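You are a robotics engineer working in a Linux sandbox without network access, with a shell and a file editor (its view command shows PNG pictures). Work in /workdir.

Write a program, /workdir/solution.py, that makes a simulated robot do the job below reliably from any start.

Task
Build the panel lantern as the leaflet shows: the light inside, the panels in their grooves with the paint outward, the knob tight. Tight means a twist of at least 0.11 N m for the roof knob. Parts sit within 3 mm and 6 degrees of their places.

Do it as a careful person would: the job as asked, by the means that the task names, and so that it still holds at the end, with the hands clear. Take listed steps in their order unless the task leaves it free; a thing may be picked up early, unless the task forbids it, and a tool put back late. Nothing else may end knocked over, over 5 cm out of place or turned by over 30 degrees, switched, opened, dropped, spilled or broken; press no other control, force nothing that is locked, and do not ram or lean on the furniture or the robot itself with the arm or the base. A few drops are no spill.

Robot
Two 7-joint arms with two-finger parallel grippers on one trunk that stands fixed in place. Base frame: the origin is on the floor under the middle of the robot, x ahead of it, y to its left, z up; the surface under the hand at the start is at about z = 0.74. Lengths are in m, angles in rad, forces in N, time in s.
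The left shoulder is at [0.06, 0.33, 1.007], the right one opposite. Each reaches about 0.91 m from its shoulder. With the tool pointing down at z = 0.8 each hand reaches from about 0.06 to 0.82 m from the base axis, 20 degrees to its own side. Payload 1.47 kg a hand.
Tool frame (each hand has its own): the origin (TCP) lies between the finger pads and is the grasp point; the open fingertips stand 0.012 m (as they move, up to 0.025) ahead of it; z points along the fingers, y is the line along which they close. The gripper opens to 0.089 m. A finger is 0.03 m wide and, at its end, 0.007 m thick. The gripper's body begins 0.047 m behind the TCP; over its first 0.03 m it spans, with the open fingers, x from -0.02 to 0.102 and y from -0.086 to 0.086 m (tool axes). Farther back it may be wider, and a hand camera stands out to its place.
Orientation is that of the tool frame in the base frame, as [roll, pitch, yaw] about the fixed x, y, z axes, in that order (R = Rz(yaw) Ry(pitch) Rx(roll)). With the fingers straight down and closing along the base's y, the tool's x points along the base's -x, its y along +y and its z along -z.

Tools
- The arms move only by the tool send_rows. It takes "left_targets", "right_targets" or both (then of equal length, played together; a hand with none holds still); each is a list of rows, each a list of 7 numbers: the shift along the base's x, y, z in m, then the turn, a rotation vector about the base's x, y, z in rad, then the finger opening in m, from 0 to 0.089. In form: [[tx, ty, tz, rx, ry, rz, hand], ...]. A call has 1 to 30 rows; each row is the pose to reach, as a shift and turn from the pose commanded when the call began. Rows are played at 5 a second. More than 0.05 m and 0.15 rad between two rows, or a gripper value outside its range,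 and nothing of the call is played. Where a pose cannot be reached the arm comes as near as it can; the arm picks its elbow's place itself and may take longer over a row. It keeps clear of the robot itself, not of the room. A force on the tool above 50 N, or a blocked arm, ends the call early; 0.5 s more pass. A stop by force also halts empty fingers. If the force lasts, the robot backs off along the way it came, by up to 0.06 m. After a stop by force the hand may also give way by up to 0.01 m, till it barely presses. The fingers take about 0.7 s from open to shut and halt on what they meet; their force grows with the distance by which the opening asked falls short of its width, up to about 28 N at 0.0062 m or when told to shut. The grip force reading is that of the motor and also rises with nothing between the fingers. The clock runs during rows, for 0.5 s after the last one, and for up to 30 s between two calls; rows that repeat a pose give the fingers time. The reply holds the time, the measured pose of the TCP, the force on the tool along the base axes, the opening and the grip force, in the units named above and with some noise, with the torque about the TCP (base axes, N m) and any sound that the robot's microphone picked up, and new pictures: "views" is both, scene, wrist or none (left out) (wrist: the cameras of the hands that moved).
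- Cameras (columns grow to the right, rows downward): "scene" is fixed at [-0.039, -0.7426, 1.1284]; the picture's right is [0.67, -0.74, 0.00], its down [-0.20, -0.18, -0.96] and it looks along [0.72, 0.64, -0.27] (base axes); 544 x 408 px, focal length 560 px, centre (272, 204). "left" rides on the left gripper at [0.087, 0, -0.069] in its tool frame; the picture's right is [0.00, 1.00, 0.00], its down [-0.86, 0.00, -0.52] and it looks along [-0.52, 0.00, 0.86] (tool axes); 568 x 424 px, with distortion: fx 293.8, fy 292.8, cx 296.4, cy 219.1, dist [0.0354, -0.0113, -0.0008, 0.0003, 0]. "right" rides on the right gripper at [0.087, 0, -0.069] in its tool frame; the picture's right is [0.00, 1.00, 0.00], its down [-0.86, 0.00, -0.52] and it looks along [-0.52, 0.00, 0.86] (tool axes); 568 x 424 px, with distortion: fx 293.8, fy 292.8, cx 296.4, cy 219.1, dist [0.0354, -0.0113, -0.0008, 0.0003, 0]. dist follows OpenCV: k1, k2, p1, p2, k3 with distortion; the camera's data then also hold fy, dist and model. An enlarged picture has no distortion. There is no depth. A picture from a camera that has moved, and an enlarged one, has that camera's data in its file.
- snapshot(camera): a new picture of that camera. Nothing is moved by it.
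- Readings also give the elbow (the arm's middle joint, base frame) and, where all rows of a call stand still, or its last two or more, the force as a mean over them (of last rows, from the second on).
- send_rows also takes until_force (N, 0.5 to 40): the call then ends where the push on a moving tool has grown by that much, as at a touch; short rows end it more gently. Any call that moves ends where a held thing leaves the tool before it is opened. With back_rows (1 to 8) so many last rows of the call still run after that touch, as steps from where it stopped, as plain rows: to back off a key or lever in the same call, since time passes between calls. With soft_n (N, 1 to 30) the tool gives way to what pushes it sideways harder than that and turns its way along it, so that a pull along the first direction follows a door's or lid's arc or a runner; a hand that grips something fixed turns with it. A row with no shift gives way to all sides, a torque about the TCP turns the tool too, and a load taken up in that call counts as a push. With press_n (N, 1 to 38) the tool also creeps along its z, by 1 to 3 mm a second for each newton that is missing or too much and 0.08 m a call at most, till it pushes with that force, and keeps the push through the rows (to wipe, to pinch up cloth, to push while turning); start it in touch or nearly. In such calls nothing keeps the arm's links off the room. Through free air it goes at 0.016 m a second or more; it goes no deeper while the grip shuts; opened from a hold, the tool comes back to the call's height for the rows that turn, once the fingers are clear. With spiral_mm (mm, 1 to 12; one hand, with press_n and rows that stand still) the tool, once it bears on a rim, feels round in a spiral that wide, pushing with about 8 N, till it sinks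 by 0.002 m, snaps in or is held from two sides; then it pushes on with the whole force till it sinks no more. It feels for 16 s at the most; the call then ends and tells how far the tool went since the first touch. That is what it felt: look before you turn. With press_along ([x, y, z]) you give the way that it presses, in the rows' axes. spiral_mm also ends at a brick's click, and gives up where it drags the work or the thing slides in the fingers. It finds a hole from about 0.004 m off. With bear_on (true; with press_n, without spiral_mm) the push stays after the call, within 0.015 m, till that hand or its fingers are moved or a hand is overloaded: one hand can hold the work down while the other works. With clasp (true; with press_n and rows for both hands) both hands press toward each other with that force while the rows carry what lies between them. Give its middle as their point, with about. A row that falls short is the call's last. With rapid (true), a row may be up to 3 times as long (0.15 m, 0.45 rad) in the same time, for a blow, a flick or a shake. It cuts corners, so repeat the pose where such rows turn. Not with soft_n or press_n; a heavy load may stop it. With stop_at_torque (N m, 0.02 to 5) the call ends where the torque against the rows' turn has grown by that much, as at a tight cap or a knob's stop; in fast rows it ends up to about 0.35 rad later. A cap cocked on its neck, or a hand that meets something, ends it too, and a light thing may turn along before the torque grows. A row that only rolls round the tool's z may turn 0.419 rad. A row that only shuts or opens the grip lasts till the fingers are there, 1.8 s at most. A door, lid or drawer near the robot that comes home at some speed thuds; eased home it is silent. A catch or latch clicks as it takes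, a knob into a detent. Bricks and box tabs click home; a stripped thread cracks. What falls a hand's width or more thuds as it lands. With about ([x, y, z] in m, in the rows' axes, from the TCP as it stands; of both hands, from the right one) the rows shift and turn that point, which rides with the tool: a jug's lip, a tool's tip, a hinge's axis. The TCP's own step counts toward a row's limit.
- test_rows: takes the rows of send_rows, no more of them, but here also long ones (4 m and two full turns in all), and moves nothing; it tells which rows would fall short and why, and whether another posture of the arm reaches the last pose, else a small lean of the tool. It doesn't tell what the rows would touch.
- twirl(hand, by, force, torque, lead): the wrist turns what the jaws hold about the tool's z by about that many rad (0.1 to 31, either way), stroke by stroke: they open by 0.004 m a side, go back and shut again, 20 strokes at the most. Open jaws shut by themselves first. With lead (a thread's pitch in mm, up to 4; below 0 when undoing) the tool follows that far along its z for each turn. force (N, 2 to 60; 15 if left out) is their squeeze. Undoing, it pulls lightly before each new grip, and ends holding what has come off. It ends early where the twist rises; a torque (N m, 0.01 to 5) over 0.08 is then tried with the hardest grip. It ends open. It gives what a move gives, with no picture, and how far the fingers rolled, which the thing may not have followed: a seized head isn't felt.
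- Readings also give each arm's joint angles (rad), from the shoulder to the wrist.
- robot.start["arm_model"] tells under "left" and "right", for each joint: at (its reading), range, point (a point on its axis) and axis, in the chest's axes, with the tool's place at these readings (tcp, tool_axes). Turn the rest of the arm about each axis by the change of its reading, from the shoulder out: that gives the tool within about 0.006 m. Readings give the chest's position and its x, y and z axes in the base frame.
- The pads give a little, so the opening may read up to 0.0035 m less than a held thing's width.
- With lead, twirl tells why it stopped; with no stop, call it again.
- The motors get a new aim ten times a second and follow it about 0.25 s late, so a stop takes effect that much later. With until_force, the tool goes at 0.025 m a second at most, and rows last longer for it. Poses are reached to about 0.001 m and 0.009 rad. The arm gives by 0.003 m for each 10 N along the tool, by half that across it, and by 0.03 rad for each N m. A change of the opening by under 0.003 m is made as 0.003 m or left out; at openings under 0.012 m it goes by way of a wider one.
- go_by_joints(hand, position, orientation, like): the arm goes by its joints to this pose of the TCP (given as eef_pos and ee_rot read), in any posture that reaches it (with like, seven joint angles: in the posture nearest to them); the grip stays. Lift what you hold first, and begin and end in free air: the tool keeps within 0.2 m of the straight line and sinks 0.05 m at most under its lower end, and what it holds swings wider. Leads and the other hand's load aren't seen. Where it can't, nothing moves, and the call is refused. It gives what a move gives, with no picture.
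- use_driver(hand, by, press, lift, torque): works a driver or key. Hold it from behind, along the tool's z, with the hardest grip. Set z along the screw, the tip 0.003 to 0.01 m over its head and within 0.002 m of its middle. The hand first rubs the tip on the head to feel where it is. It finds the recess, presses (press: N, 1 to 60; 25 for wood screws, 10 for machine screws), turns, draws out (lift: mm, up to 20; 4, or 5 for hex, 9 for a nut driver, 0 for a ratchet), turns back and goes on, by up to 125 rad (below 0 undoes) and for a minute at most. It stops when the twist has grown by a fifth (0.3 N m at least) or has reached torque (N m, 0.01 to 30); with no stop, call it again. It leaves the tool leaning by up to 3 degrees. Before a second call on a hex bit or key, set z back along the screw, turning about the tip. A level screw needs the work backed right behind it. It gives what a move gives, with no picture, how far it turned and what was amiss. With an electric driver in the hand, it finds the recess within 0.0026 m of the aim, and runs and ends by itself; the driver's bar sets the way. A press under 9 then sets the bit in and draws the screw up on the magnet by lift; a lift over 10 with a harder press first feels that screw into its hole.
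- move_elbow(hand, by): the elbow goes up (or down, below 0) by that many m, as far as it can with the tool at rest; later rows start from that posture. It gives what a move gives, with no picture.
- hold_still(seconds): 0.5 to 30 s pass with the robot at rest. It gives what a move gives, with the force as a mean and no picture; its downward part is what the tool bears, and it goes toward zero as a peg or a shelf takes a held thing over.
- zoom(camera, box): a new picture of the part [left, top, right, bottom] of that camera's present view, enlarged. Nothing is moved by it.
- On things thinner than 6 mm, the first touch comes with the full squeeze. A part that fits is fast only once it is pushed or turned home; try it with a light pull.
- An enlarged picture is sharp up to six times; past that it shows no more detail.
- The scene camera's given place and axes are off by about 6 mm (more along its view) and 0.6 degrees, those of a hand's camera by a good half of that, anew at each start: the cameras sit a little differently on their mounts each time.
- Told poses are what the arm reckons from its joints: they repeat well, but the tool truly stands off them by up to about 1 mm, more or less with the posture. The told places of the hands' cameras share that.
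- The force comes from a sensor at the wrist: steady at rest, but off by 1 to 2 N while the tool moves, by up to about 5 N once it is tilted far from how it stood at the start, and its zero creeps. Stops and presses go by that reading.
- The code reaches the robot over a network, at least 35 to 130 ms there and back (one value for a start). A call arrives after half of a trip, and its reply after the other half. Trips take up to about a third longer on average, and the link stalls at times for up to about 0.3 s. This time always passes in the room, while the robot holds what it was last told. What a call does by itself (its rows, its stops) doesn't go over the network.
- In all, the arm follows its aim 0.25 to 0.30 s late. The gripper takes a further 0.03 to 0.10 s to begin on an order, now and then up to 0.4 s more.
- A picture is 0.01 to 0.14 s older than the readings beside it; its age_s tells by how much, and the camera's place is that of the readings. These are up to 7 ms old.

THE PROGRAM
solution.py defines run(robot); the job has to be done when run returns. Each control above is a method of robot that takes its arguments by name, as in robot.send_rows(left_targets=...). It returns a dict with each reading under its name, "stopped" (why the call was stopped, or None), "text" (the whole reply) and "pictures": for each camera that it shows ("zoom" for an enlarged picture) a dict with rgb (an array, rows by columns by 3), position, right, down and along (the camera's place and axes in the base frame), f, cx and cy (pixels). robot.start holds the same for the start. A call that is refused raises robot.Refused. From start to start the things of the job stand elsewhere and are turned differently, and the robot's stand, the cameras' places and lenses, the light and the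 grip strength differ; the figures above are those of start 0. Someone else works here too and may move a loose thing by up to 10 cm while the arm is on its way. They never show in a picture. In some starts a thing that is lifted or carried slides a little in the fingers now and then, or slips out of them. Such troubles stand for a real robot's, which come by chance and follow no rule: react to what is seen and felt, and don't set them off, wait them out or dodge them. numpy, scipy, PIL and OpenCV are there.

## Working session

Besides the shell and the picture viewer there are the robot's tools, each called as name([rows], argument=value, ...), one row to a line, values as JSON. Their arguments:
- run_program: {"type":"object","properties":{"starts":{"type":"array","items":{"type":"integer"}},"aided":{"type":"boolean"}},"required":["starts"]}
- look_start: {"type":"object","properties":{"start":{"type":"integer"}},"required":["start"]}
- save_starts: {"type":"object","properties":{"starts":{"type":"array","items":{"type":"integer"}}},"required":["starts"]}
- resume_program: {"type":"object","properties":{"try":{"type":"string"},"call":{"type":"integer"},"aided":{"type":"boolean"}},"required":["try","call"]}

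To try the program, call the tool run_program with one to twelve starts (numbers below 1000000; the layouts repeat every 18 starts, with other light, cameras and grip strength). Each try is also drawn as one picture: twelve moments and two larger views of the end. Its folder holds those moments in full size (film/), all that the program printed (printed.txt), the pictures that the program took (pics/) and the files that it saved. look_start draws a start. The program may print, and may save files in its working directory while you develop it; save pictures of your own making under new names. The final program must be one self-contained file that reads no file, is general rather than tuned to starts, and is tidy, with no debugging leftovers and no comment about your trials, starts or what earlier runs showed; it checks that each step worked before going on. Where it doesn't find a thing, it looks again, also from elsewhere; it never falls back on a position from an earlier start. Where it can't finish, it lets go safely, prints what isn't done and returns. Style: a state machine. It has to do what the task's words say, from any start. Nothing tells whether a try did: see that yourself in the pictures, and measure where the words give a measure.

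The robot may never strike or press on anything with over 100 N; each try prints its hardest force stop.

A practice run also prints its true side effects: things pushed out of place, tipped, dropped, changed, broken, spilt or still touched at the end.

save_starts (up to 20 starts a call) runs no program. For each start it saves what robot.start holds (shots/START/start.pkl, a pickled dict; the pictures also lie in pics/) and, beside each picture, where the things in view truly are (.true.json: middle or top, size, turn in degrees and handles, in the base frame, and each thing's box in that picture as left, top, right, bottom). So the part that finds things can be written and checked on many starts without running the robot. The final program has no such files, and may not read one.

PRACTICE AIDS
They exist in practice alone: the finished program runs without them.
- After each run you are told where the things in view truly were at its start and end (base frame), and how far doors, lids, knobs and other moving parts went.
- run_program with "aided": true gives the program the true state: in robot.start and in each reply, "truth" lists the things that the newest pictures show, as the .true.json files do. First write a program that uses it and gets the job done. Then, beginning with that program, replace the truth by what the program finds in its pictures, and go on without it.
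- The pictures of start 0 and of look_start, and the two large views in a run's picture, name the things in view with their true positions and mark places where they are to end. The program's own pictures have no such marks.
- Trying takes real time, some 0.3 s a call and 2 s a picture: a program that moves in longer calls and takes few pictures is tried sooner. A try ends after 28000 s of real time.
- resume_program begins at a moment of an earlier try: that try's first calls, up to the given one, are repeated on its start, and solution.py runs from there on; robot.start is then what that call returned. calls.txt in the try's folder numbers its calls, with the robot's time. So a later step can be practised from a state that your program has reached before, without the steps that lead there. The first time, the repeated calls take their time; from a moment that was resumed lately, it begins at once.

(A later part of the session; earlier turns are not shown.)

```bash
cd /workdir && ls && wc -l src/*.py dev/*.py && cat src/10_geometry.py src/20_shapes.py
```

```text
build.py
dev
mont.py
pics
runs
shots
solution.py
src
start0
  163 src/10_geometry.py
  183 src/20_shapes.py
  204 src/30_vision.py
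  169 src/40_arm.py
   83 src/50_bench.py
  137 src/60_plan.py
  329 src/70_job.py
   89 dev/debug.py
   26 dev/e1.py
   29 dev/e2.py
   15 dev/e3.py
   27 dev/e4.py
   32 dev/e5.py
    9 dev/e6.py
   49 dev/fit0.py
   18 dev/off.py
   13 dev/rect.py
   25 dev/t1.py
   19 dev/t2.py
   17 dev/t3.py
   48 dev/t4.py
   10 dev/truth.py
   16 dev/x1.py
   46 dev/xlib.py
 1756 total
"""Builds the panel lantern: base, light, four posts, four panels, roof, knob.

Things are found by fitting their outlines to the pictures of the hands' cameras.
A state machine takes one part after the other through pick, align, insert and check.
Lengths are in m and angles in rad, unless a name or a comment says otherwise.
"""
import collections
import enum
import functools
import heapq
import itertools

import cv2
import numpy as np
from scipy.ndimage import gaussian_filter1d
from scipy.spatial.transform import Rotation

MM = 0.001
DEG = np.pi / 180
QUARTER = np.pi / 2
TABLE_Z = 0.74
UP = np.array([0.0, 0.0, 1.0])
CORNERS = ((1, 1), (-1, 1), (-1, -1), (1, -1))


class Trouble(Exception):
    """A step did not work."""


# ---------------------------------------------------------------- poses

def pose(place=(0, 0, 0), turn=(0, 0, 0)):
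    """A 4 x 4 pose from a place and a rotation vector."""
    m = np.eye(4)
    m[:3, :3] = cv2.Rodrigues(np.array(turn, float))[0]
    m[:3, 3] = place
    return m


def upright(x, y, z, yaw=0.0):
    return pose((x, y, z), (0, 0, yaw))


def inverse(m):
    out = np.eye(4)
    out[:3, :3] = m[:3, :3].T
    out[:3, 3] = -m[:3, :3].T @ m[:3, 3]
    return out


def carry(m, points):
    """Points given in the frame m, in the frame that m is given in."""
    return np.asarray(points) @ m[:3, :3].T + m[:3, 3]


def shifted(m, by):
    out = m.copy()
    out[:3, 3] += by
    return out


def turn_between(a, b):
    return Rotation.from_matrix(b[:3, :3] @ a[:3, :3].T).as_rotvec()


def yaw_of(m):
    return np.arctan2(m[1, 0], m[0, 0])


def lean_of(m):
    return np.arccos(np.clip(m[2, 2], -1, 1))


def wrap(angle, period=2 * np.pi):
    return (angle + period / 2) % period - period / 2


def length(v):
    return float(np.linalg.norm(v))


FINGERS_DOWN = np.diag([1.0, -1.0, -1.0])


def tool_pose(place, heading, tilt=0.0, roll=0.0):
    """Fingers down, the camera toward `heading`; `tilt` swings the fingers to the camera's side."""
    m = pose(place)
    m[:3, :3] = Rotation.from_euler('ZXY', [heading, roll, -tilt]).as_matrix() @ FINGERS_DOWN
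    return m


def tool_angles(m):
    heading, roll, pitch = Rotation.from_matrix(m[:3, :3] @ FINGERS_DOWN).as_euler('ZXY')
    return np.array([heading, -pitch, roll])


# ---------------------------------------------------------------- solids

def boxes(*spans):
    """Boxes as [low corner, high corner], from spans (x0, x1, y0, y1, z0, z1) in mm."""
    return np.sort(np.array(spans, float).reshape(-1, 3, 2), axis=2).transpose(0, 2, 1) * MM


def round_boxes(radius, z0, z1):
    """Spans of three boxes that together come close to an upright cylinder."""
    return [(-a * radius, a * radius, -b * radius, b * radius, z0, z1)
            for a, b in ((0.97, 0.35), (0.73, 0.73), (0.35, 0.97))]


def skin(solids, step=8 * MM):
    """Points all over the faces of some boxes."""
    out = []
    for low, high in solids:
        axes = [np.linspace(a, b, int(np.ceil((b - a) / step)) + 1) for a, b in zip(low, high)]
        grid = np.stack(np.meshgrid(*axes), -1).reshape(-1, 3)
        out.append(grid[(np.isclose(grid, low) | np.isclose(grid, high)).any(1)])
    return np.concatenate(out)


def distance_to(points, frame, solids):
    """How far each point is from the nearest of the boxes; below 0 inside."""
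    local = carry(inverse(frame), points)[:, None]
    beyond = np.maximum(solids[:, 0] - local, local - solids[:, 1])
    return (np.linalg.norm(np.maximum(beyond, 0), axis=2) + np.minimum(beyond.max(2), 0)).min(1)


def hidden_by(points, eye, frame, solids, grow):
    """Which points the boxes, grown on all sides, hide from the eye."""
    back = inverse(frame)
    start = carry(back, eye)
    way = carry(back, points) - start
    way = np.where(np.abs(way) < 1e-9, 1e-9, way)[:, None]
    a, b = (solids[:, 0] - grow - start) / way, (solids[:, 1] + grow - start) / way
    enter, leave = np.minimum(a, b).max(2), np.maximum(a, b).min(2)
    return ((enter < leave) & (enter < 1) & (leave > 0)).any(1)


def tip_ahead(gap):
    """How far the fingertips stand ahead of the TCP."""
    return 0.0247 - 0.0127 * (max(gap, 0) / 0.089) ** 2.6


def finger_boxes(gap):
    g, tip = gap / 2 / MM, tip_ahead(gap) / MM
    spans = []
    for s in (1, -1):
        spans += [(-15, 15, s * g, s * (g + 7), tip - 52, tip),
                  (-10, 10, s * g, s * (g + 15), tip - 50, tip - 12),
                  (-14, 14, s * g, s * (g + 22), tip - 60, tip - 42),
                  (-9, 9, s * g, s * (g + 38), tip - 72, tip - 52),
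                  (-9, 9, s * g, s * (55 + 0.72 * g), tip - 100, tip - 61)]
    return boxes(*spans)


HAND_BOXES = boxes((-30, 30, -52, 52, -160, -47), (-56, -30, -20, 20, -118, -72),
                   (66, 104, -22, 22, -102, -58), (30, 80, -8, 8, -125, -82), (-45, 45, -45, 45, -290, -160))
HAND_SKIN = skin(HAND_BOXES, 12 * MM)


@functools.cache
def hand_skin(gap):
    return np.concatenate([skin(finger_boxes(gap)), HAND_SKIN])


# ---------------------------------------------------------------- shapes (in mm, the origin under the middle)
# An edge sample is [point, direction, normal of one face, normal of the other face].

def straight_edge(a, b, one, other, step=5.0, trim=1.0):
    a, b = np.array(a, float), np.array(b, float)
    along = (b - a) / length(b - a)
    room = length(b - a) - 2 * trim
    count = max(1, round(room / step))
    return [(a + along * (trim + room * (k + 0.5) / count), along, one, other) for k in range(count)]


def rim(corners, z, facing=1, **spacing):
    """The edges round a level face; its corners go counter-clockwise (clockwise for a hole)."""
    out = []
    for (ax, ay), (bx, by) in zip(corners, corners[1:] + corners[:1]):
        outward = np.array([by - ay, ax - bx, 0]) / np.hypot(bx - ax, by - ay)
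        out += straight_edge((ax, ay, z), (bx, by, z), facing * UP, outward, **spacing)
    return out


def rectangle(half_x, half_y, x=0, y=0):
    return [(x + a * half_x, y + b * half_y) for a, b in CORNERS]


def ring(radius, z, facing=1, count=32, x=0, y=0):
    """A round edge; the radius of a hole is below 0."""
    out = []
    for angle in np.arange(count) * 2 * np.pi / count:
        outward = np.array([np.cos(angle), np.sin(angle), 0])
        out.append(((x, y, z) + radius * outward, np.cross(UP, outward), facing * UP, outward))
    return out


def risers(half_x, half_y, height, **spacing):
    return [sample for a, b in CORNERS for sample in straight_edge(
        (a * half_x, b * half_y, 0), (a * half_x, b * half_y, height), (a, 0, 0), (0, b, 0), **spacing)]


def slab(half_x, half_y, height):
    corners = rectangle(half_x, half_y)
    return rim(corners, height, step=7, trim=4) + rim(corners, 0, -1, step=10, trim=4)


def dots(colour, outline, z):
    """Colour probes on an outline's corners and between them."""
    corners = np.array(outline, float)
    between = [a + (b - a) * t for a, b in zip(corners, np.roll(corners, -1, 0))
               for t in np.linspace(0, 1, max(1, round(length(b - a) / 20)), endpoint=False)]
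    return [(colour, x, y, z) for x, y in between]


def circle(radius, count=10):
    return [(radius * np.cos(a), radius * np.sin(a)) for a in np.arange(count) * 2 * np.pi / count]


class Shape:
    def __init__(self, name, spans, edges=(), probes=(), period=0.0, drums=()):
        self.name = name
        self.period = period            # the turn that leaves it alike; 0 for a round thing
        self.solids = boxes(*spans)
        self.skin = skin(self.solids)
        self.height = self.solids[:, 1, 2].max()
        self.radius = np.hypot(*self.skin[:, :2].T).max()
        self.edges = np.array(edges, float).reshape(-1, 4, 3) * np.array([MM, 1, 1, 1])[:, None]
        self.drums = np.array(drums, float).reshape(-1, 3) * MM     # radius, from z, to z
        self.probes = [(colour, np.array(point) * MM) for colour, *point in probes]


SOCKETS = [(43 * a, 43 * b) for a, b in CORNERS]
GROOVED = [(9.9, 9.9), (2.6, 9.9), (2.6, 5), (-2.6, 5), (-2.6, 9.9), (-9.9, 9.9), (-9.9, -9.9), (9.9, -9.9),
           (9.9, -2.6), (5, -2.6), (5, 2.6), (9.9, 2.6)]
GROOVE_LIPS = [sample for s in (1, -1) for sample in
               straight_edge((10, 2.5 * s, 14), (10, 2.5 * s, 104), (1, 0, 0), (1, 0, 0), step=12)
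               + straight_edge((2.5 * s, 10, 14), (2.5 * s, 10, 104), (0, 1, 0), (0, 1, 0), step=12)]

BASE = Shape(
    'base', [(-64, 64, -64, 64, 0, 22)],
    slab(64, 64, 22) + ring(-19.8, 22, count=20)
    + [sample for x, y in SOCKETS for sample in rim(rectangle(10.5, 10.5, x, y)[::-1], 22, step=4)],
    dots('brown', rectangle(59, 59), 22) + dots('brown', circle(28), 22) + dots('table', rectangle(72, 72), 11),
    QUARTER)
ROOF = Shape(
    'roof', [(-64, 64, -64, 64, 0, 8)] + round_boxes(16, 8, 28) + [(-4, 4, -4, 4, 28, 40)],
    slab(64, 64, 8) + [sample for x, y in SOCKETS for sample in ring(-4.8, 8, count=12, x=x, y=y)]
    + ring(15.8, 28, count=16),
    dots('brown', rectangle(59, 59), 8) + dots('brown', circle(28), 8) + dots('table', rectangle(71, 71), 4),
    QUARTER, [(4, 29, 38)])
POST_BLOCK = Shape(
    'post block', [(-52, 52, -52, 52, 0, 24)], slab(52, 52, 24),
    dots('wood', rectangle(47, 47), 24) + dots('wood', circle(20), 24) + dots('table', rectangle(60, 60), 12), QUARTER)
PANEL_BLOCK = Shape(
    'panel block', [(-50, 50, -90, 90, 0, 22)], slab(50, 90, 22),
    dots('wood', rectangle(45, 85), 22) + dots('table', rectangle(58, 98), 11), np.pi)
POST = Shape(           # the grooves face +x and +y
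    'post', [(-10, 10, -10, 10, 0, 104), (-4, 4, -4, 4, 104, 116)],
    rim(GROOVED, 104, step=1.6, trim=0.7) + rim(rectangle(10, 10), 0, -1, step=1.5)
    + risers(10, 10, 104, step=6) + GROOVE_LIPS,
    [('wood', x, y, z) for x, y in rectangle(7, 7) for z in (30, 65, 104)], 2 * np.pi)
PANEL = Shape(          # the paint faces -y
    'panel', [(-37.5, 37.5, -2, 2, 0, 88)],
    rim(rectangle(37.5, 2), 88, step=2.5, trim=0.7) + rim(rectangle(37.5, 2), 0, -1, step=2.5, trim=0.7)
    + risers(37.5, 2, 88, step=4),
    dots('wood', [(-35, 0), (35, 0)], 88), 2 * np.pi)
LIGHT = Shape(
    'light', round_boxes(19, 0, 18) + [(-4.5, 4.5, -4.5, 4.5, 18, 37)],
    ring(18.9, 17.5) + ring(19, 0, -1),
    dots('white', circle(14), 18) + [('flame', 0, 0, 26)] * 4 + dots('table', circle(28), 9),
    drums=[(19, 2, 16)])
KNOB = Shape(
    'knob', round_boxes(9, 0, 15) + round_boxes(13.8, 15, 27),
    ring(13.7, 25.5) + ring(13.7, 15, -1) + ring(9, 0, -1, count=16),
    dots('gold', circle(9), 26) + dots('table', circle(22), 18),
    drums=[(13.7, 16, 25), (9, 1, 13)])
LEAFLET = Shape(        # it leans back toward +x
    'leaflet', [(0.45 * z, 200, -212, 212, z, z + 27) for z in range(0, 270, 27)],
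    probes=[probe for y in range(-204, 205, 24) for probe in (('white', 3, y, 6), ('table', -9, y, 0))]
    + [probe for s in (1, -1) for z in (5, 12, 19, 26) for probe in
       (('white', 0.47 * z, 205 * s, z), ('table', 0.47 * z, 218 * s, z))], period=2 * np.pi)

POST_HOLES = [upright(30 * MM * a, 30 * MM * b, 8 * MM) for a, b in CORNERS]
PANEL_SLOTS = [upright(0, y * MM, 8 * MM) for y in (-67.5, -22.5, 22.5, 67.5)]
LIGHT_SEAT = upright(0, 0, 16 * MM)
POST_SEATS = [upright(x * MM, y * MM, 8 * MM, np.pi + k * QUARTER) for k, (x, y) in enumerate(SOCKETS)]
PANEL_SEATS = [upright(0, 0, 0, k * QUARTER) @ upright(0, 43 * MM, 22 * MM, np.pi) for k in range(4)]
ROOF_SEAT = upright(0, 0, 112 * MM)
KNOB_SEAT = upright(0, 0, 28 * MM)

# How far a part travels inside what takes it.
ENTRY = {LIGHT: 6 * MM, POST: 14 * MM, PANEL: 90 * MM, ROOF: 12 * MM, KNOB: 12 * MM}

Grasp = collections.namedtuple('Grasp', 'tool pads width opening cost')


def grasps(width, opening, height, depth, headings, tilts):
    """Ways to shut the jaws on a part at `height`, their tips `depth` past it; the first tilt is the best."""
    out = []
    for heading, (rank, tilt) in itertools.product(headings, enumerate(tilts)):
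        tool = tool_pose((0, 0, height * MM), heading * DEG, tilt * DEG)
        tool = shifted(tool, tool[:3, 2] * (depth * MM - tip_ahead(width * MM)))
        out.append(Grasp(tool, upright(0, 0, height * MM, heading * DEG), width * MM, opening * MM, 0.25 * rank))
    return out


ROUND, SQUARE = range(0, 360, 30), range(0, 360, 90)
FOR_BUILDING = {LIGHT: grasps(38, 62, 14, 5, ROUND, [0]),
                POST: grasps(20, 40, 89, 11, SQUARE, [20, 10, 30, 0]),
                PANEL: grasps(4, 22, 77, 11, [0, 180], [0]),
                ROOF: grasps(32, 60, 20, 8, ROUND, [0]),
                KNOB: grasps(27.5, 52, 20, 8, ROUND, [0])}
FOR_MOVING = {LIGHT: grasps(38, 62, 14, 5, ROUND, [0, 15, 30]),
              POST: grasps(20, 40, 89, 11, SQUARE, [20, 0, 40]),
              PANEL: grasps(75, 89, 74, 8, [90, 270], [20, 35, 5]),
              ROOF: grasps(32, 60, 21, 6, ROUND, [0, 15]),
              KNOB: grasps(27.5, 52, 20, 8, ROUND, [0, 15, 30])}


class Thing:
    """A thing that lies on the table or rides with a carrier: a block, the base or a hand."""

    def __init__(self, shape, place, carrier=None):
        self.shape, self.carrier, self.local = shape, carrier, place

    @property
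    def pose(self):
        return self.carrier.pose @ self.local if self.carrier else self.local

    @pose.setter
    def pose(self, m):
        self.local = inverse(self.carrier.pose) @ m if self.carrier else m

    @property
    def place(self):
        return self.pose[:3, 3]

    @property
    def points(self):
        return carry(self.pose, self.shape.skin)

    def ride_with(self, carrier):
        m = self.pose
        self.carrier = carrier
        self.pose = m
```

```bash
cd /workdir && cat src/30_vision.py src/40_arm.py
```

```text
# ---------------------------------------------------------------- pictures

def camera_pose(picture):
    m = pose(picture['position'])
    m[:3, :3] = Rotation.from_matrix(np.array([picture[k] for k in ('right', 'down', 'along')]).T).as_matrix()
    return m


def ramp(value, zero, one):
    return np.clip((value - zero) / (one - zero), 0, 1)


def log_colours(rgb):
    """Per pixel: redness, blueness and brightness, as logarithms."""
    r, g, b = np.moveaxis(np.log(cv2.GaussianBlur(rgb, (0, 0), 0.8) + 3), 2, 0)
    return np.dstack([r - g, b - g, g])


class Shot:
    """A picture of a hand's camera, free of distortion."""

    def __init__(self, picture, arm):
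        self.arm, self.tool, self.gap = arm, arm.pose, arm.gap
        self.told = camera_pose(picture)
        self.focal = picture['f']
        self.centre = np.array([picture['cx'], picture['cy']]) - 0.5
        rgb = picture['rgb']
        if 'dist' in picture:
            lens, pinhole = (np.array([[self.focal, 0, self.centre[0]], [0, fy, self.centre[1]], [0, 0, 1]])
                             for fy in (picture['fy'], self.focal))
            rgb = cv2.undistort(rgb, lens, np.array(picture['dist']), None, pinhole)
        self.rgb = rgb.astype(np.float32)
        self.size = np.array(rgb.shape[1::-1])

    @property
    def eye(self):
        return self.told @ self.arm.mount

    def project(self, points):
        local = carry(inverse(self.eye), points)
        return local[..., :2] / np.maximum(local[..., 2:], 1e-4) * self.focal + self.centre

    def inside(self, pixels, margin=2):
        return ((pixels > margin) & (pixels < self.size - 1 - margin)).all(-1)

    def sees(self, points, things, grow=1.2 * MM):
        """Which points lie in the picture, with neither the fingers nor the things before them."""
        eye = self.eye[:3, 3]
        seen = self.inside(self.project(points), 8) & ~hidden_by(points, eye, self.tool, finger_boxes(self.gap), MM)
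        for thing in things:
            seen &= ~hidden_by(points, eye, thing.pose, thing.shape.solids, grow)
        return seen

    @staticmethod
    def sample(image, pixels, how=cv2.INTER_LINEAR):
        return cv2.remap(image, pixels.astype(np.float32), None, how, borderMode=cv2.BORDER_REPLICATE)

    def table_colour(self):
        """The commonest colour where the table is."""
        pixels = self.project(grid(np.arange(0.5, 0.76, 0.005), np.arange(-0.45, 0.28, 0.005), TABLE_Z))
        colours = self.sample(log_colours(self.rgb), pixels)[self.inside(pixels)]
        return np.median(colours[colours[:, 0] <= np.median(colours[:, 0])], axis=0)

    def colours(self):
        """How well each pixel agrees with each named colour, from 0 to 1."""
        red, blue, bright = np.moveaxis(log_colours(self.rgb) - self.arm.table_colour.astype(np.float32), 2, 0)
        warm, rosy = ramp(red, 0.1, 0.18), red + blue
        return {'table': ramp(red, 0.16, 0.1) * ramp(red, -0.16, -0.1) * ramp(bright, -1.7, -1.3),
                'wood': warm * ramp(rosy, 0.24, 0.17) * ramp(rosy, -0.3, -0.15) * ramp(bright, -1.5, -1.1),
                'brown': ramp(red, 0.18, 0.28) * ramp(rosy, 0.15, 0.22) * ramp(bright, -0.1, -0.35),
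                'white': ramp(red, 0.05, 0.1) * ramp(red, 0.26, 0.2) * ramp(rosy, 0.1, 0.17) * ramp(bright, -0.9, -0.6),
                'gold': warm * ramp(rosy, -0.15, -0.4),
                'flame': ramp(red, 0.18, 0.26) * ramp(rosy, 0.15, 0.05)}

    def edge_planes(self, points, directions, reach):
        """Finds edges near the points: the planes through them and the eye, in the camera's frame."""
        pixels = self.project(points)
        along = self.project(points + directions * 1e-4) - pixels
        along /= np.maximum(np.linalg.norm(along, axis=1, keepdims=True), 1e-9)
        across = along[:, ::-1] * (1, -1)
        pixel_size = carry(inverse(self.eye), points)[:, 2] / self.focal
        width = np.clip(reach / pixel_size, 2, 40)[:, None]
        offsets = np.arange(-np.ceil(width.max()) - 4, np.ceil(width.max()) + 4.1, 0.5)
        line = pixels[:, None] + offsets[:, None] * across[:, None]
        profile = sum(self.sample(self.rgb, line + k * along[:, None], cv2.INTER_CUBIC) for k in range(-2, 3)) / 5
        slope = 2 * np.linalg.norm(gaussian_filter1d(profile, 2, axis=1, order=1), axis=2)
        peaks = (slope >= np.roll(slope, 1, 1)) & (slope > np.roll(slope, -1, 1)) & (np.abs(offsets) <= width)
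        merit = peaks * (slope > 2) * np.sqrt(slope) * np.exp(-0.7 * (offsets / width) ** 2)
        best, rows = np.clip(merit.argmax(1), 1, len(offsets) - 2), np.arange(len(points))
        before, at, after = (slope[rows, best + k] for k in (-1, 0, 1))
        shift = offsets[best] + 0.25 * np.clip((before - after) / np.minimum(before - 2 * at + after, -1e-6), -1, 1)
        rays = (pixels + shift[:, None] * across - self.centre) / self.focal
        normals = np.column_stack([across, -(across * rays).sum(1)])
        return normals / np.linalg.norm(normals, axis=1, keepdims=True), merit.max(1) > 0, pixel_size


def grid(xs, ys, z):
    x, y = np.meshgrid(xs, ys, indexing='ij')
    return np.dstack([x, y, np.full_like(x, z)])


def visible_edges(shot, shape, m, things):
    """Points and directions, in the shape's frame, of the edges that the shot shows."""
    eye = carry(inverse(m), shot.eye[:3, 3])
    sight = eye - shape.edges[:, 0]
    sight /= np.linalg.norm(sight, axis=1, keepdims=True)
    facing = (shape.edges[:, 2:] * sight[:, None]).sum(2)
    grazed = (facing.min(1) > 0) & (facing.min(1) < 0.07)
    end_on = np.abs((shape.edges[:, 1] * sight).sum(1)) > 0.995
    edges = list(shape.edges[(facing.max(1) > 0.07) & ~grazed & ~end_on, :2])
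    for radius, low, high in shape.drums:
        if np.hypot(*eye[:2]) > 2 * radius:
            for side in (1, -1):
                angle = np.arctan2(eye[1], eye[0]) + side * np.arccos(radius / np.hypot(*eye[:2]))
                edges += [((radius * np.cos(angle), radius * np.sin(angle), z), UP) for z in np.linspace(low, high, 5)]
    points, directions = np.array(edges).reshape(-1, 2, 3).transpose(1, 0, 2)
    seen = shot.sees(carry(m, points), things) & ~hidden_by(points, eye, np.eye(4), shape.solids, -1.2 * MM)
    return points[seen], directions[seen]


Fit = collections.namedtuple('Fit', 'pose share count')


def freedom(x, y, z, roll, pitch, yaw):
    """How far a thing may be from a guess along and about its own axes, from mm and degrees."""
    return np.array([x * MM, y * MM, z * MM, roll * DEG, pitch * DEG, yaw * DEG])


ON_TABLE = freedom(10, 10, 1, 0, 0, 10)


def fit(shots, shape, guess, slack=ON_TABLE, things=(), reach=3 * MM, about=np.eye(4), mount_slack=None):
    """Moves a shape until its edges lie on those of the pictures; with mount_slack the camera's mount too.

    The slack counts along and round the axes of `about`, a pose in the shape's frame.
    The result tells which share of how many edge samples lie on an edge.
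    """
    slack = np.concatenate([slack[:5], [slack[5] * bool(shape.period)], np.zeros(6) if mount_slack is None else mount_slack])
    arm, mount = shots[0].arm, shots[0].arm.mount
    change, m = np.zeros(12), guess
    reaches = [reach] + list(np.geomspace(reach, 0.7 * MM, 2 + int(np.log2(max(reach / MM, 1)) * 1.5))) + [0.7 * MM]
    for reach in reaches:
        found, count = [], 0
        for shot in shots:
            points, directions = visible_edges(shot, shape, m, things)
            count += len(points)
            if len(points):
                planes, ok, pixel = shot.edge_planes(carry(m, points), directions @ m[:3, :3].T, reach)
                found.append((shot, carry(inverse(about), points[ok]), planes[ok], pixel[ok]))
        if sum(len(points) for _, points, _, _ in found) < 6:
            return Fit(guess, 0.0, count)
        pixel = np.concatenate([f[3] for f in found])
        scale = np.maximum(0.3 * reach, 0.4 * pixel)
        for _ in range(5):
            misses, slopes = [], []
            for shot, points, planes, _ in found:
                to_camera = inverse(shot.eye) @ m @ about
                seen, own = carry(to_camera, points), planes @ to_camera[:3, :3]
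                misses.append((planes * seen).sum(1))
                slopes.append(np.hstack([own, np.cross(points, own), -planes, -np.cross(seen, planes)]))
            misses, slopes = np.concatenate(misses), np.concatenate(slopes) * slack
            weights = 1 / (4 * scale ** 2 + 4 * misses ** 2)
            change -= np.linalg.solve(slopes.T * weights @ slopes + np.eye(12), slopes.T * weights @ misses + change)
            step = change * slack
            m = guess @ about @ pose(step[:3], step[3:6]) @ inverse(about)
            if mount_slack is not None:
                arm.mount = mount @ pose(step[6:9], step[9:])
    close = np.abs(misses) < np.maximum((0.35 if shape.period else 0.6) * MM, 0.9 * pixel)
    return Fit(m, float(close.sum() / count), count)


def search(shots, shape, low, high, yaws=None, most=4, more_probes=(), z=TABLE_Z, step=3 * MM):
    """Upright poses between two corners where the colours suit the shape, the best first, with their scores."""
    if yaws is None:
        yaws = np.arange(0, shape.period, 4 * DEG) if shape.period else [0.0]
    probes = shape.probes + list(more_probes)
    pad = int(max(np.hypot(*point[:2]) for _, point in probes) / step) + 2
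    xs, ys = (a + step * np.arange(-pad, round((b - a) / step) + 1 + pad) for a, b in zip(low, high))
    maps = {}
    for colour, level in {(colour, point[2]) for colour, point in probes}:
        total = weight = 0
        for shot in shots:
            pixels = shot.project(grid(xs, ys, z + level))
            seen = shot.inside(pixels)
            total, weight = total + shot.sample(shot.colours[colour], pixels) * seen, weight + seen
        maps[colour, level] = ((total + 0.003) / (weight + 0.01)).astype(np.float32)
    scores = np.zeros((len(yaws), len(xs) - 2 * pad, len(ys) - 2 * pad), np.float32)
    for score, yaw in zip(scores, yaws):
        sums, counts, turn = [0, 0], [0, 0], upright(0, 0, 0, yaw)
        for colour, point in probes:
            i, j = pad + np.round(carry(turn, point)[:2] / step).astype(int)
            around = colour == 'table'
            sums[around] = sums[around] + maps[colour, point[2]][i:i + score.shape[0], j:j + score.shape[1]]
            counts[around] += 1
        score[:] = sums[0] / counts[0] * (0.4 + 0.6 * sums[1] / counts[1] if counts[1] else 1)
    scores = gaussian_filter1d(gaussian_filter1d(scores, 0.7, axis=1), 0.7, axis=2)
    out, apart = [], int(0.5 * shape.radius / step) + 1
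    for _ in range(most):
        k, i, j = np.unravel_index(scores.argmax(), scores.shape)
        out.append((upright(xs[i + pad], ys[j + pad], z, yaws[k]), float(scores[k, i, j])))
        scores[:, max(i - apart, 0):i + apart + 1, max(j - apart, 0):j + apart + 1] = 0
    return out

# ---------------------------------------------------------------- arms

class Link:
    """The robot and its newest readings."""

    def __init__(self, robot):
        self.robot = robot
        self.readings = robot.start

    def call(self, name, **arguments):
        try:
            reply = getattr(self.robot, name)(**arguments)
        except self.robot.Refused as refusal:
            raise Trouble(f'{name} was refused: {refusal}') from None
        if 'left_eef_pos' in reply:
            self.readings = reply
        return reply


class Arm:
    OPEN = 0.089
    SPAN = 0.646            # shoulder to wrist, all but stretched
    TOOL = 0.2467           # wrist to TCP, along the tool
    CRANK = 0.076           # wrist to TCP, across the tool
    MOST_TWIST = 2.45       # of the last joint

    def __init__(self, link, side):
        self.link, self.side = link, side
        self.sign = 1 if side == 'left' else -1
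        start = link.robot.start
        self.shoulder = np.add(start['chest position'], start['arm_model'][side]['point'][0])
        self.lens = {key: start['pictures'][side][key] for key in ('f', 'cx', 'cy')}
        self.picture_size = np.array(start['pictures'][side]['rgb'].shape[1::-1])
        self.camera = inverse(self.pose) @ camera_pose(start['pictures'][side])
        self.mount = np.eye(4)          # the camera's true pose in its told frame
        self.calibrated = self.parked = False
        self.table_colour = None
        self.dice = np.random.default_rng(0)
        self.opening = self.OPEN
        self.aim = self.pose            # the commanded pose

    def reading(self, name):
        return np.array(self.link.readings[f'{self.side}_{name}'])

    @property
    def pose(self):
        m = pose(self.reading('eef_pos'))
        m[:3, :3] = Rotation.from_euler('xyz', self.reading('ee_rot')).as_matrix()
        return m

    @property
    def gap(self):
        return float(self.reading('finger_gap'))

    def bearing(self, place):
        return np.arctan2(place[1] - self.shoulder[1], place[0] - self.shoulder[0])

    def posture(self, m):
        """The reach left over at a tool pose, and the last joint's twist there (elbow on top)."""
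        line = m[:3, 3] - self.TOOL * m[:3, 2] - self.shoulder
        x, y, z = line @ m[:3, :3]
        return self.SPAN - np.hypot(z, np.hypot(x, y) - self.CRANK), np.arctan2(y, x)

    def reaches(self, m, spare=0.0):
        left, twist = self.posture(m)
        return left >= spare and abs(twist) <= self.MOST_TWIST

    def inward(self, m):
        way = (self.shoulder - m[:3, 3]) * (1, 1, 0)
        return way / length(way)

    def drawn_in(self, m, spare=0.008):
        """The pose, moved level toward the shoulder as far as the reach needs."""
        for step in np.arange(0, 0.3, 0.004):
            nearer = shifted(m, step * self.inward(m))
            if self.posture(nearer)[0] >= spare:
                return nearer
        raise Trouble('a pose is out of reach')

    def line(self, a, b, step, turn_step=0.13):
        """Poses from a to b, turning the way round that the last joint allows."""
        first, last = tool_angles(a), tool_angles(b)
        for angles, m in ((first, a), (last, b)):
            bearing = self.bearing(m[:3, 3])
            angles[0] = bearing + wrap(angles[0] - bearing)
        way = b[:3, 3] - a[:3, 3]
        count = int(max(1, np.ceil(length(way) / step - 0.01), np.ceil(length(last - first) / turn_step)))
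        return [tool_pose(a[:3, 3] + way * k / count, *(first + (last - first) * k / count))
                for k in range(1, count + 1)]

    def play(self, path, opening=None, **options):
        """Goes through the poses; returns why it stopped early, or None."""
        if opening is not None:
            self.opening = float(np.clip(opening, 0, self.OPEN))
        while path:
            rows = []
            for m in path[:30]:
                turn = turn_between(self.aim, m)
                if rows and length(turn) > 2.8:
                    break
                rows.append([float(v) for v in (*(m[:3, 3] - self.aim[:3, 3]), *turn, self.opening)])
            reply = self.link.call('send_rows', **{f'{self.side}_targets': rows}, **options)
            asked, got = path[len(rows) - 1], self.pose
            astray = length((got - asked)[:3, 3]) > 2.5 * MM or length(turn_between(asked, got)) > 0.016
            self.aim = got if astray or reply['stopped'] else asked
            if reply['stopped']:
                return reply['stopped']
            path = path[len(rows):]
        return None

    def move(self, *goals, step=0.035, opening=None):
        """Goes through free air by way of the goals and comes to rest."""
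        path = []
        for a, b in zip((self.aim,) + goals, goals):
            path += self.line(a, b, step)
        stopped = self.play(path + path[-1:], opening)
        if stopped or length(self.pose[:3, 3] - goals[-1][:3, 3]) > 4 * MM:
            raise Trouble(f'the {self.side} hand did not arrive: {stopped}')

    def feel(self, goal, force, step=2 * MM):
        """Goes slowly to the goal; tells whether a touch stopped it."""
        return self.play(self.line(self.aim, goal, step), until_force=force) is not None

    def home_in(self, goal, points, tolerance):
        """Brings points (in the tool frame) to where they are at the goal, seen from above.

        The arm takes poses only in steps of about 1 mm and half a degree, but tells them more finely.
        So poses near the goal are tried until one is good.
        """
        middle, bias = pose(carry(goal, points).mean(0)), np.zeros(3)
        for attempt in range(16):
            miss = (carry(self.pose, points) - carry(goal, points)) * (1, 1, 0)
            if abs(self.pose[2, 3] - goal[2, 3]) < 1.2 * MM and np.abs(miss).max() < tolerance * (1 + attempt / 20):
                return
            bias += 0.4 * miss.mean(0) * (attempt > 0)
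            lean = pose(turn=self.dice.uniform(-0.35, 0.35, 3) * DEG * (attempt > 0))
            near = shifted(middle @ lean @ inverse(middle) @ goal, -bias)
            self.move(shifted(near, self.dice.uniform((-1, -1, 1), (1, 1, 2)) * MM), near)

    def set_fingers(self, opening):
        self.play([self.aim], opening)

    def unwind(self, goal):
        """Goes to the goal by the joints, into the posture with the elbow on top."""
        bearing = self.bearing(goal[:3, 3])
        like = [-self.sign * bearing, 0.1, 0, 1.8, 0, 1.3, self.sign * wrap(tool_angles(goal)[0] - bearing)]
        self.link.call('go_by_joints', hand=self.side, position=goal[:3, 3].tolist(), like=[float(v) for v in like],
                       orientation=Rotation.from_matrix(goal[:3, :3]).as_euler('xyz').tolist())
        self.aim = self.pose


    def snapshot(self):
        return Shot(self.link.call('snapshot', camera=self.side)['pictures'][self.side], self)

    def zoom(self, points, margin=10):
        """An enlarged picture that holds the points."""
        local = carry(inverse(self.pose @ self.camera @ self.mount), points)
        pixels = local[:, :2] / np.maximum(local[:, 2:], 0.01) * self.lens['f'] + (self.lens['cx'], self.lens['cy'])
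        low, high = (np.clip(p, 0, self.picture_size) for p in (pixels.min(0) - margin, pixels.max(0) + margin))
        size = self.picture_size * max(((high - low) / self.picture_size).max(), 0.2)
        low = np.clip((low + high - size) / 2, 0, self.picture_size - size)
        reply = self.link.call('zoom', camera=self.side, box=[int(v) for v in (*low, *(low + size))])
        return Shot(reply['pictures']['zoom'], self)

    def looking_at(self, point, heading, tilt, distance):
        """The tool pose that has the point in the middle of the picture."""
        m = tool_pose(point, heading, tilt)
        return shifted(m, point - carry(m @ self.camera, (0, 0, distance)))
```

```bash
cd /workdir && cat src/50_bench.py src/60_plan.py
```

```text
# ---------------------------------------------------------------- the bench

class Bench:
    """Where everything is, and how much room is left between the things."""

    def __init__(self):
        loose = [Thing(shape, np.eye(4)) for shape in (BASE, ROOF, PANEL_BLOCK, POST_BLOCK, LIGHT, KNOB, LEAFLET)]
        self.base, self.roof, self.panel_block, self.post_block, self.light, self.knob, self.leaflet = loose
        self.posts = [Thing(POST, m, self.post_block) for m in POST_HOLES]
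        self.panels = [Thing(PANEL, m, self.panel_block) for m in PANEL_SLOTS]
        self.all = loose + self.posts + self.panels
        self.lost = set(loose)
        self.table = None       # its outline

    def things(self, but=()):
        """All whose place is known."""
        return [t for t in self.all if t not in self.lost and t.carrier not in self.lost and t not in but]

    def room(self, points, but=(), most=0.03):
        """The least distance from the points to any thing, up to `most`."""
        least = most
        for thing in self.things(but):
            m, solids = thing.pose, thing.shape.solids
            local = carry(inverse(m), points)
            near = ((local > solids[:, 0].min(0) - most) & (local < solids[:, 1].max(0) + most)).all(1)
            if near.any():
                least = min(least, distance_to(points[near], m, solids).min())
        return least

    def free_height(self):
        """Above it nothing stands but the leaflet."""
        tops = [t.points[:, 2].max() for t in self.things([self.leaflet]) if not isinstance(t.carrier, Arm)]
        return max(tops + [TABLE_Z + 0.125]) + 0.018

    def inside_table(self, points):
        return min(cv2.pointPolygonTest(self.table, (float(x), float(y)), True) for x, y in points[:, :2])

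    def outline_table(self, shots):
        plane = grid(np.arange(0.3, 0.95, 0.003), np.arange(-0.7, 0.5, 0.003), TABLE_Z)
        green = 0
        for shot in shots:
            pixels = shot.project(plane)
            green = green | (shot.sample(shot.colours['table'], pixels) > 0.7) & shot.inside(pixels)
        green = cv2.morphologyEx(green.astype(np.uint8), cv2.MORPH_OPEN, np.ones((9, 9)))
        count, patches, stats, _ = cv2.connectedComponentsWithStats(green)
        if count < 2:
            raise Trouble('the table is not seen')
        largest = patches == 1 + stats[1:, cv2.CC_STAT_AREA].argmax()
        self.table = cv2.convexHull(plane[largest][:, :2].astype(np.float32))

    def refit(self, shots, thing, slack=ON_TABLE, reach=3 * MM, about=np.eye(4), share=0.6):
        """Corrects a thing's pose by the pictures; tells whether they show it there."""
        result = fit(shots, thing.shape, thing.pose, slack, self.things([thing]), reach, about)
        if result.share >= share and result.count >= 12:
            thing.pose = result.pose
            return True
        return False

    def find(self, shots, thing, low=(0.4, -0.6), high=(0.9, 0.36)):
        """Looks for a loose thing between two corners; tells whether it was found."""
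        shape, before, options = thing.shape, thing.pose, []
        self.lost.discard(thing)
        riders = [t for t in self.all if t.carrier is thing]
        if thing is self.leaflet:
            options = [(score, m) for m, score in
                       search(shots, shape, (0.7, -0.3), (0.95, 0.3), np.arange(-20, 21, 2) * DEG, 1) if score > 0.4]
        else:
            probes = [(colour, np.round(carry(t.local, p), 3)) for t in riders for colour, p in t.shape.probes]
            for m, score in search(shots, shape, low, high, most=5, more_probes=probes):
                if shape.period:
                    m = m @ upright(0, 0, 0, -shape.period * round(wrap(yaw_of(m) - yaw_of(before)) / shape.period))
                thing.pose = m
                if score < 0.3 or self.room(thing.points, riders + [thing, self.leaflet]) < -0.009:
                    continue
                for reach in (3 * MM, 7 * MM):
                    result = fit(shots, shape, m, ON_TABLE, self.things([thing]), reach)
                    if result.share >= 0.6 and result.count >= 0.25 * len(shape.edges) and score * result.share > 0.3:
                        options.append((score * result.share, result.pose))
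        thing.pose = max(options, key=lambda option: option[0])[1] if options else before
        if not options:
            self.lost.add(thing)
        return bool(options)

# ---------------------------------------------------------------- planning

class Move:
    """A part on its way to a seat: a pose in the frame of `host`, or on the table if that is None."""

    def __init__(self, part, arm, grasp, host, seat, entry):
        self.part, self.arm, self.grasp, self.host, self.seat, self.entry = part, arm, grasp, host, seat, entry
        self.hold = inverse(grasp.tool)     # the part in the tool frame
        self.tries = 0
        self.goal = None                    # the tool's pose once the part is seated

    @property
    def target(self):
        return self.host.pose @ self.seat if self.host else self.seat


class Planner:
    def __init__(self, bench, arms):
        self.bench, self.arms = bench, arms

    def roomy(self, arm, m, body):
        """The pose, drawn toward the shoulder until it is in reach and the body is clear of the leaflet."""
        m, leaflet = arm.drawn_in(m), self.bench.leaflet
        while leaflet not in self.bench.lost and distance_to(
                carry(m, body[::3]), leaflet.pose, leaflet.shape.solids).min() < 0.012:
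            m = shifted(m, 0.006 * arm.inward(m))
        return m

    def way_up(self, arm, m, body):
        """Poses that lead from m up until the body (points in the tool frame) is above all things."""
        rise = self.bench.free_height() - carry(m, body)[:, 2].min()
        if rise <= 0:
            return []
        return [arm.drawn_in(shifted(m, UP * h), 0.003) for h in np.linspace(0, rise, int(rise / 0.03) + 2)[1:]]

    def route(self, arm, goal, body):
        """Poses from where the hand is to the goal: up, across above all things, and down."""
        up, down = self.way_up(arm, arm.aim, body), self.way_up(arm, goal, body)
        across = arm.line(([arm.aim] + up)[-1], ([goal] + down)[-1], 0.035)
        return up + [self.roomy(arm, m, body) for m in across[:-1]] + down[::-1] + [goal]

    def vantage(self, arm, point, turn=0.0, tilt=30 * DEG, distance=0.22):
        """A pose above all things from which the camera sees the point."""
        m, body = arm.looking_at(point, arm.bearing(point) + turn, tilt, distance), hand_skin(arm.opening)
        return self.roomy(arm, shifted(m, UP * max(0, self.bench.free_height() - carry(m, body)[:, 2].min())), body)

    @staticmethod
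    def strain(arm, m, rise):
        """How awkward it is for the arm to work between a pose and `rise` above it."""
        (low, twist), (high, _) = arm.posture(m), arm.posture(shifted(m, UP * rise))
        if min(low, high) < 0.004 or abs(twist) > arm.MOST_TWIST or m[2, 2] > -0.5:
            return np.inf
        return 0.06 * twist ** 2 + 15 * max(0, 0.03 - min(low, high))

    def is_clear(self, arm, part, grasp, m, entry):
        """Whether hand and part have room at a tool pose and on the way up from it."""
        hand = np.concatenate([hand_skin(grasp.opening), skin(finger_boxes(grasp.width))])
        load = carry(inverse(grasp.tool), part.shape.skin)
        if carry(m, hand)[:, 2].min() < TABLE_Z + 0.5 * MM:
            return False
        for tool in [m] + self.way_up(arm, m, np.concatenate([hand, load])):
            if self.bench.room(carry(tool, hand), [part]) < 2 * MM:
                return False
            if tool[2, 3] - m[2, 3] > entry + 0.014 and self.bench.room(carry(tool, load), [part]) < 2 * MM:
                return False
        return True

    def best_move(self, part, choices, host, seats, entry):
        """The easiest way to take the part to one of the seats, or None."""
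        options, turns = [], np.arange(0, 2 * np.pi - 0.01, part.shape.period or 30 * DEG)
        for arm, grasp in itertools.product(self.arms, choices):
            pick = self.strain(arm, part.pose @ grasp.tool, 0.025) + grasp.cost
            if pick == np.inf:
                continue
            for (rank, seat), turn in itertools.product(enumerate(seats), turns):
                move = Move(part, arm, grasp, host, seat @ upright(0, 0, 0, turn), entry)
                cost = pick + self.strain(arm, move.target @ grasp.tool, entry + 0.012) + 0.1 * rank
                if cost < np.inf:
                    options.append((cost, move))
        can_pick = functools.cache(lambda arm, k: self.is_clear(
            arm, part, choices[k], part.pose @ choices[k].tool, 0.016))
        for _, move in sorted(options, key=lambda option: option[0]):
            index = next(k for k, grasp in enumerate(choices) if grasp is move.grasp)
            if can_pick(move.arm, index) and self.is_clear(move.arm, part, move.grasp, move.target @ move.grasp.tool, entry):
                return move
        return None

    def move_aside(self, part, keep_off=np.zeros((0, 3))):
        """A move that leaves the part upright where it is easy to take, away from the points to keep off."""
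        bench = self.bench
        if part.shape is PANEL:
            taken = [t.local[:3, 3] for t in bench.panels if t.carrier is bench.panel_block]
            slots = [m for m in PANEL_SLOTS if all(length(m[:3, 3] - place) > 0.02 for place in taken)]
            slots.sort(key=lambda m: length((bench.panel_block.pose @ m)[:2, 3]))
            seats = [m @ upright(0, 0, 0, turn) for m in slots[:2] for turn in (0, np.pi)]
            return self.best_move(part, FOR_MOVING[PANEL], bench.panel_block, seats, 14 * MM)
        spots = []
        for place in grid(np.arange(0.42, 0.72, 0.02), np.arange(-0.5, 0.34, 0.02), TABLE_Z).reshape(-1, 3):
            room = min([bench.room(place[None] + 0.01 * UP, [part], 0.2)] + [np.hypot(*(keep_off - place).T[:2]).min(initial=1)])
            near = min(length((place - arm.shoulder)[:2]) for arm in self.arms) < 0.63
            if near and room > part.shape.radius + 0.03 and bench.inside_table(place[None]) > part.shape.radius + 0.025:
                spots.append((length(place - part.place) + 4 * max(0, part.shape.radius + 0.06 - room), place))
        seats = [upright(*place, turn) for _, place in sorted(spots, key=lambda spot: spot[0])[:5]
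                 for turn in (np.arange(4) * QUARTER if part.shape is POST else [0])]
        return self.best_move(part, FOR_MOVING[part.shape], None, seats, 0.0)

    def base_spare(self, m):
        """The reach left over for building on a base at this pose."""
        panel_arm = min(self.arms, key=lambda arm: length(self.bench.panel_block.place - arm.shoulder))
        top = m[2, 3] + 0.215
        spares = [arm.posture(tool_pose((*m[:2, 3], top - 0.02), 0))[0] for arm in self.arms]
        return min(spares + [panel_arm.posture(tool_pose((*(m @ seat)[:2, 3], top), 0))[0] for seat in PANEL_SEATS])

    def base_path(self):
        """The shortest way to slide the base to where both arms can build on it, as places 1 cm apart."""
        bench, step = self.bench, 0.005
        base, small = bench.base, [bench.light, bench.knob]
        movable = [t for t in bench.all if t is base or t.carrier is base or t in small]
        outline = carry(base.pose, skin(boxes((-64, 64, -64, 64, 10, 10)), 10 * MM))
        corners = carry(base.pose, np.array([(*c, 0) for c in rectangle(64, 64)]) * MM)
        queue, done = [(0.0, [(0, 0)])], set()
        while queue:
            cost, path = heapq.heappop(queue)
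            if path[-1] in done or cost > 0.4:
                continue
            done.add(path[-1])
            by = np.array([*path[-1], 0]) * step
            room = bench.room(outline + by, movable)
            if len(path) > 1 and (room < 0.002 or bench.inside_table(corners + by) < 0.003):
                continue
            if room > 0.012 and self.base_spare(shifted(base.pose, by)) > 0.016:
                return [base.place + np.array([*cell, 0]) * step for cell in path]
            for i, j in itertools.product((-1, 0, 1), repeat=2):
                further = step * np.hypot(i, j) * (1 + 150 * max(0, 0.014 - room))
                heapq.heappush(queue, (cost + further, path + [(path[-1][0] + i, path[-1][1] + j)]))
        raise Trouble('there is no room to bring the base within reach')
```

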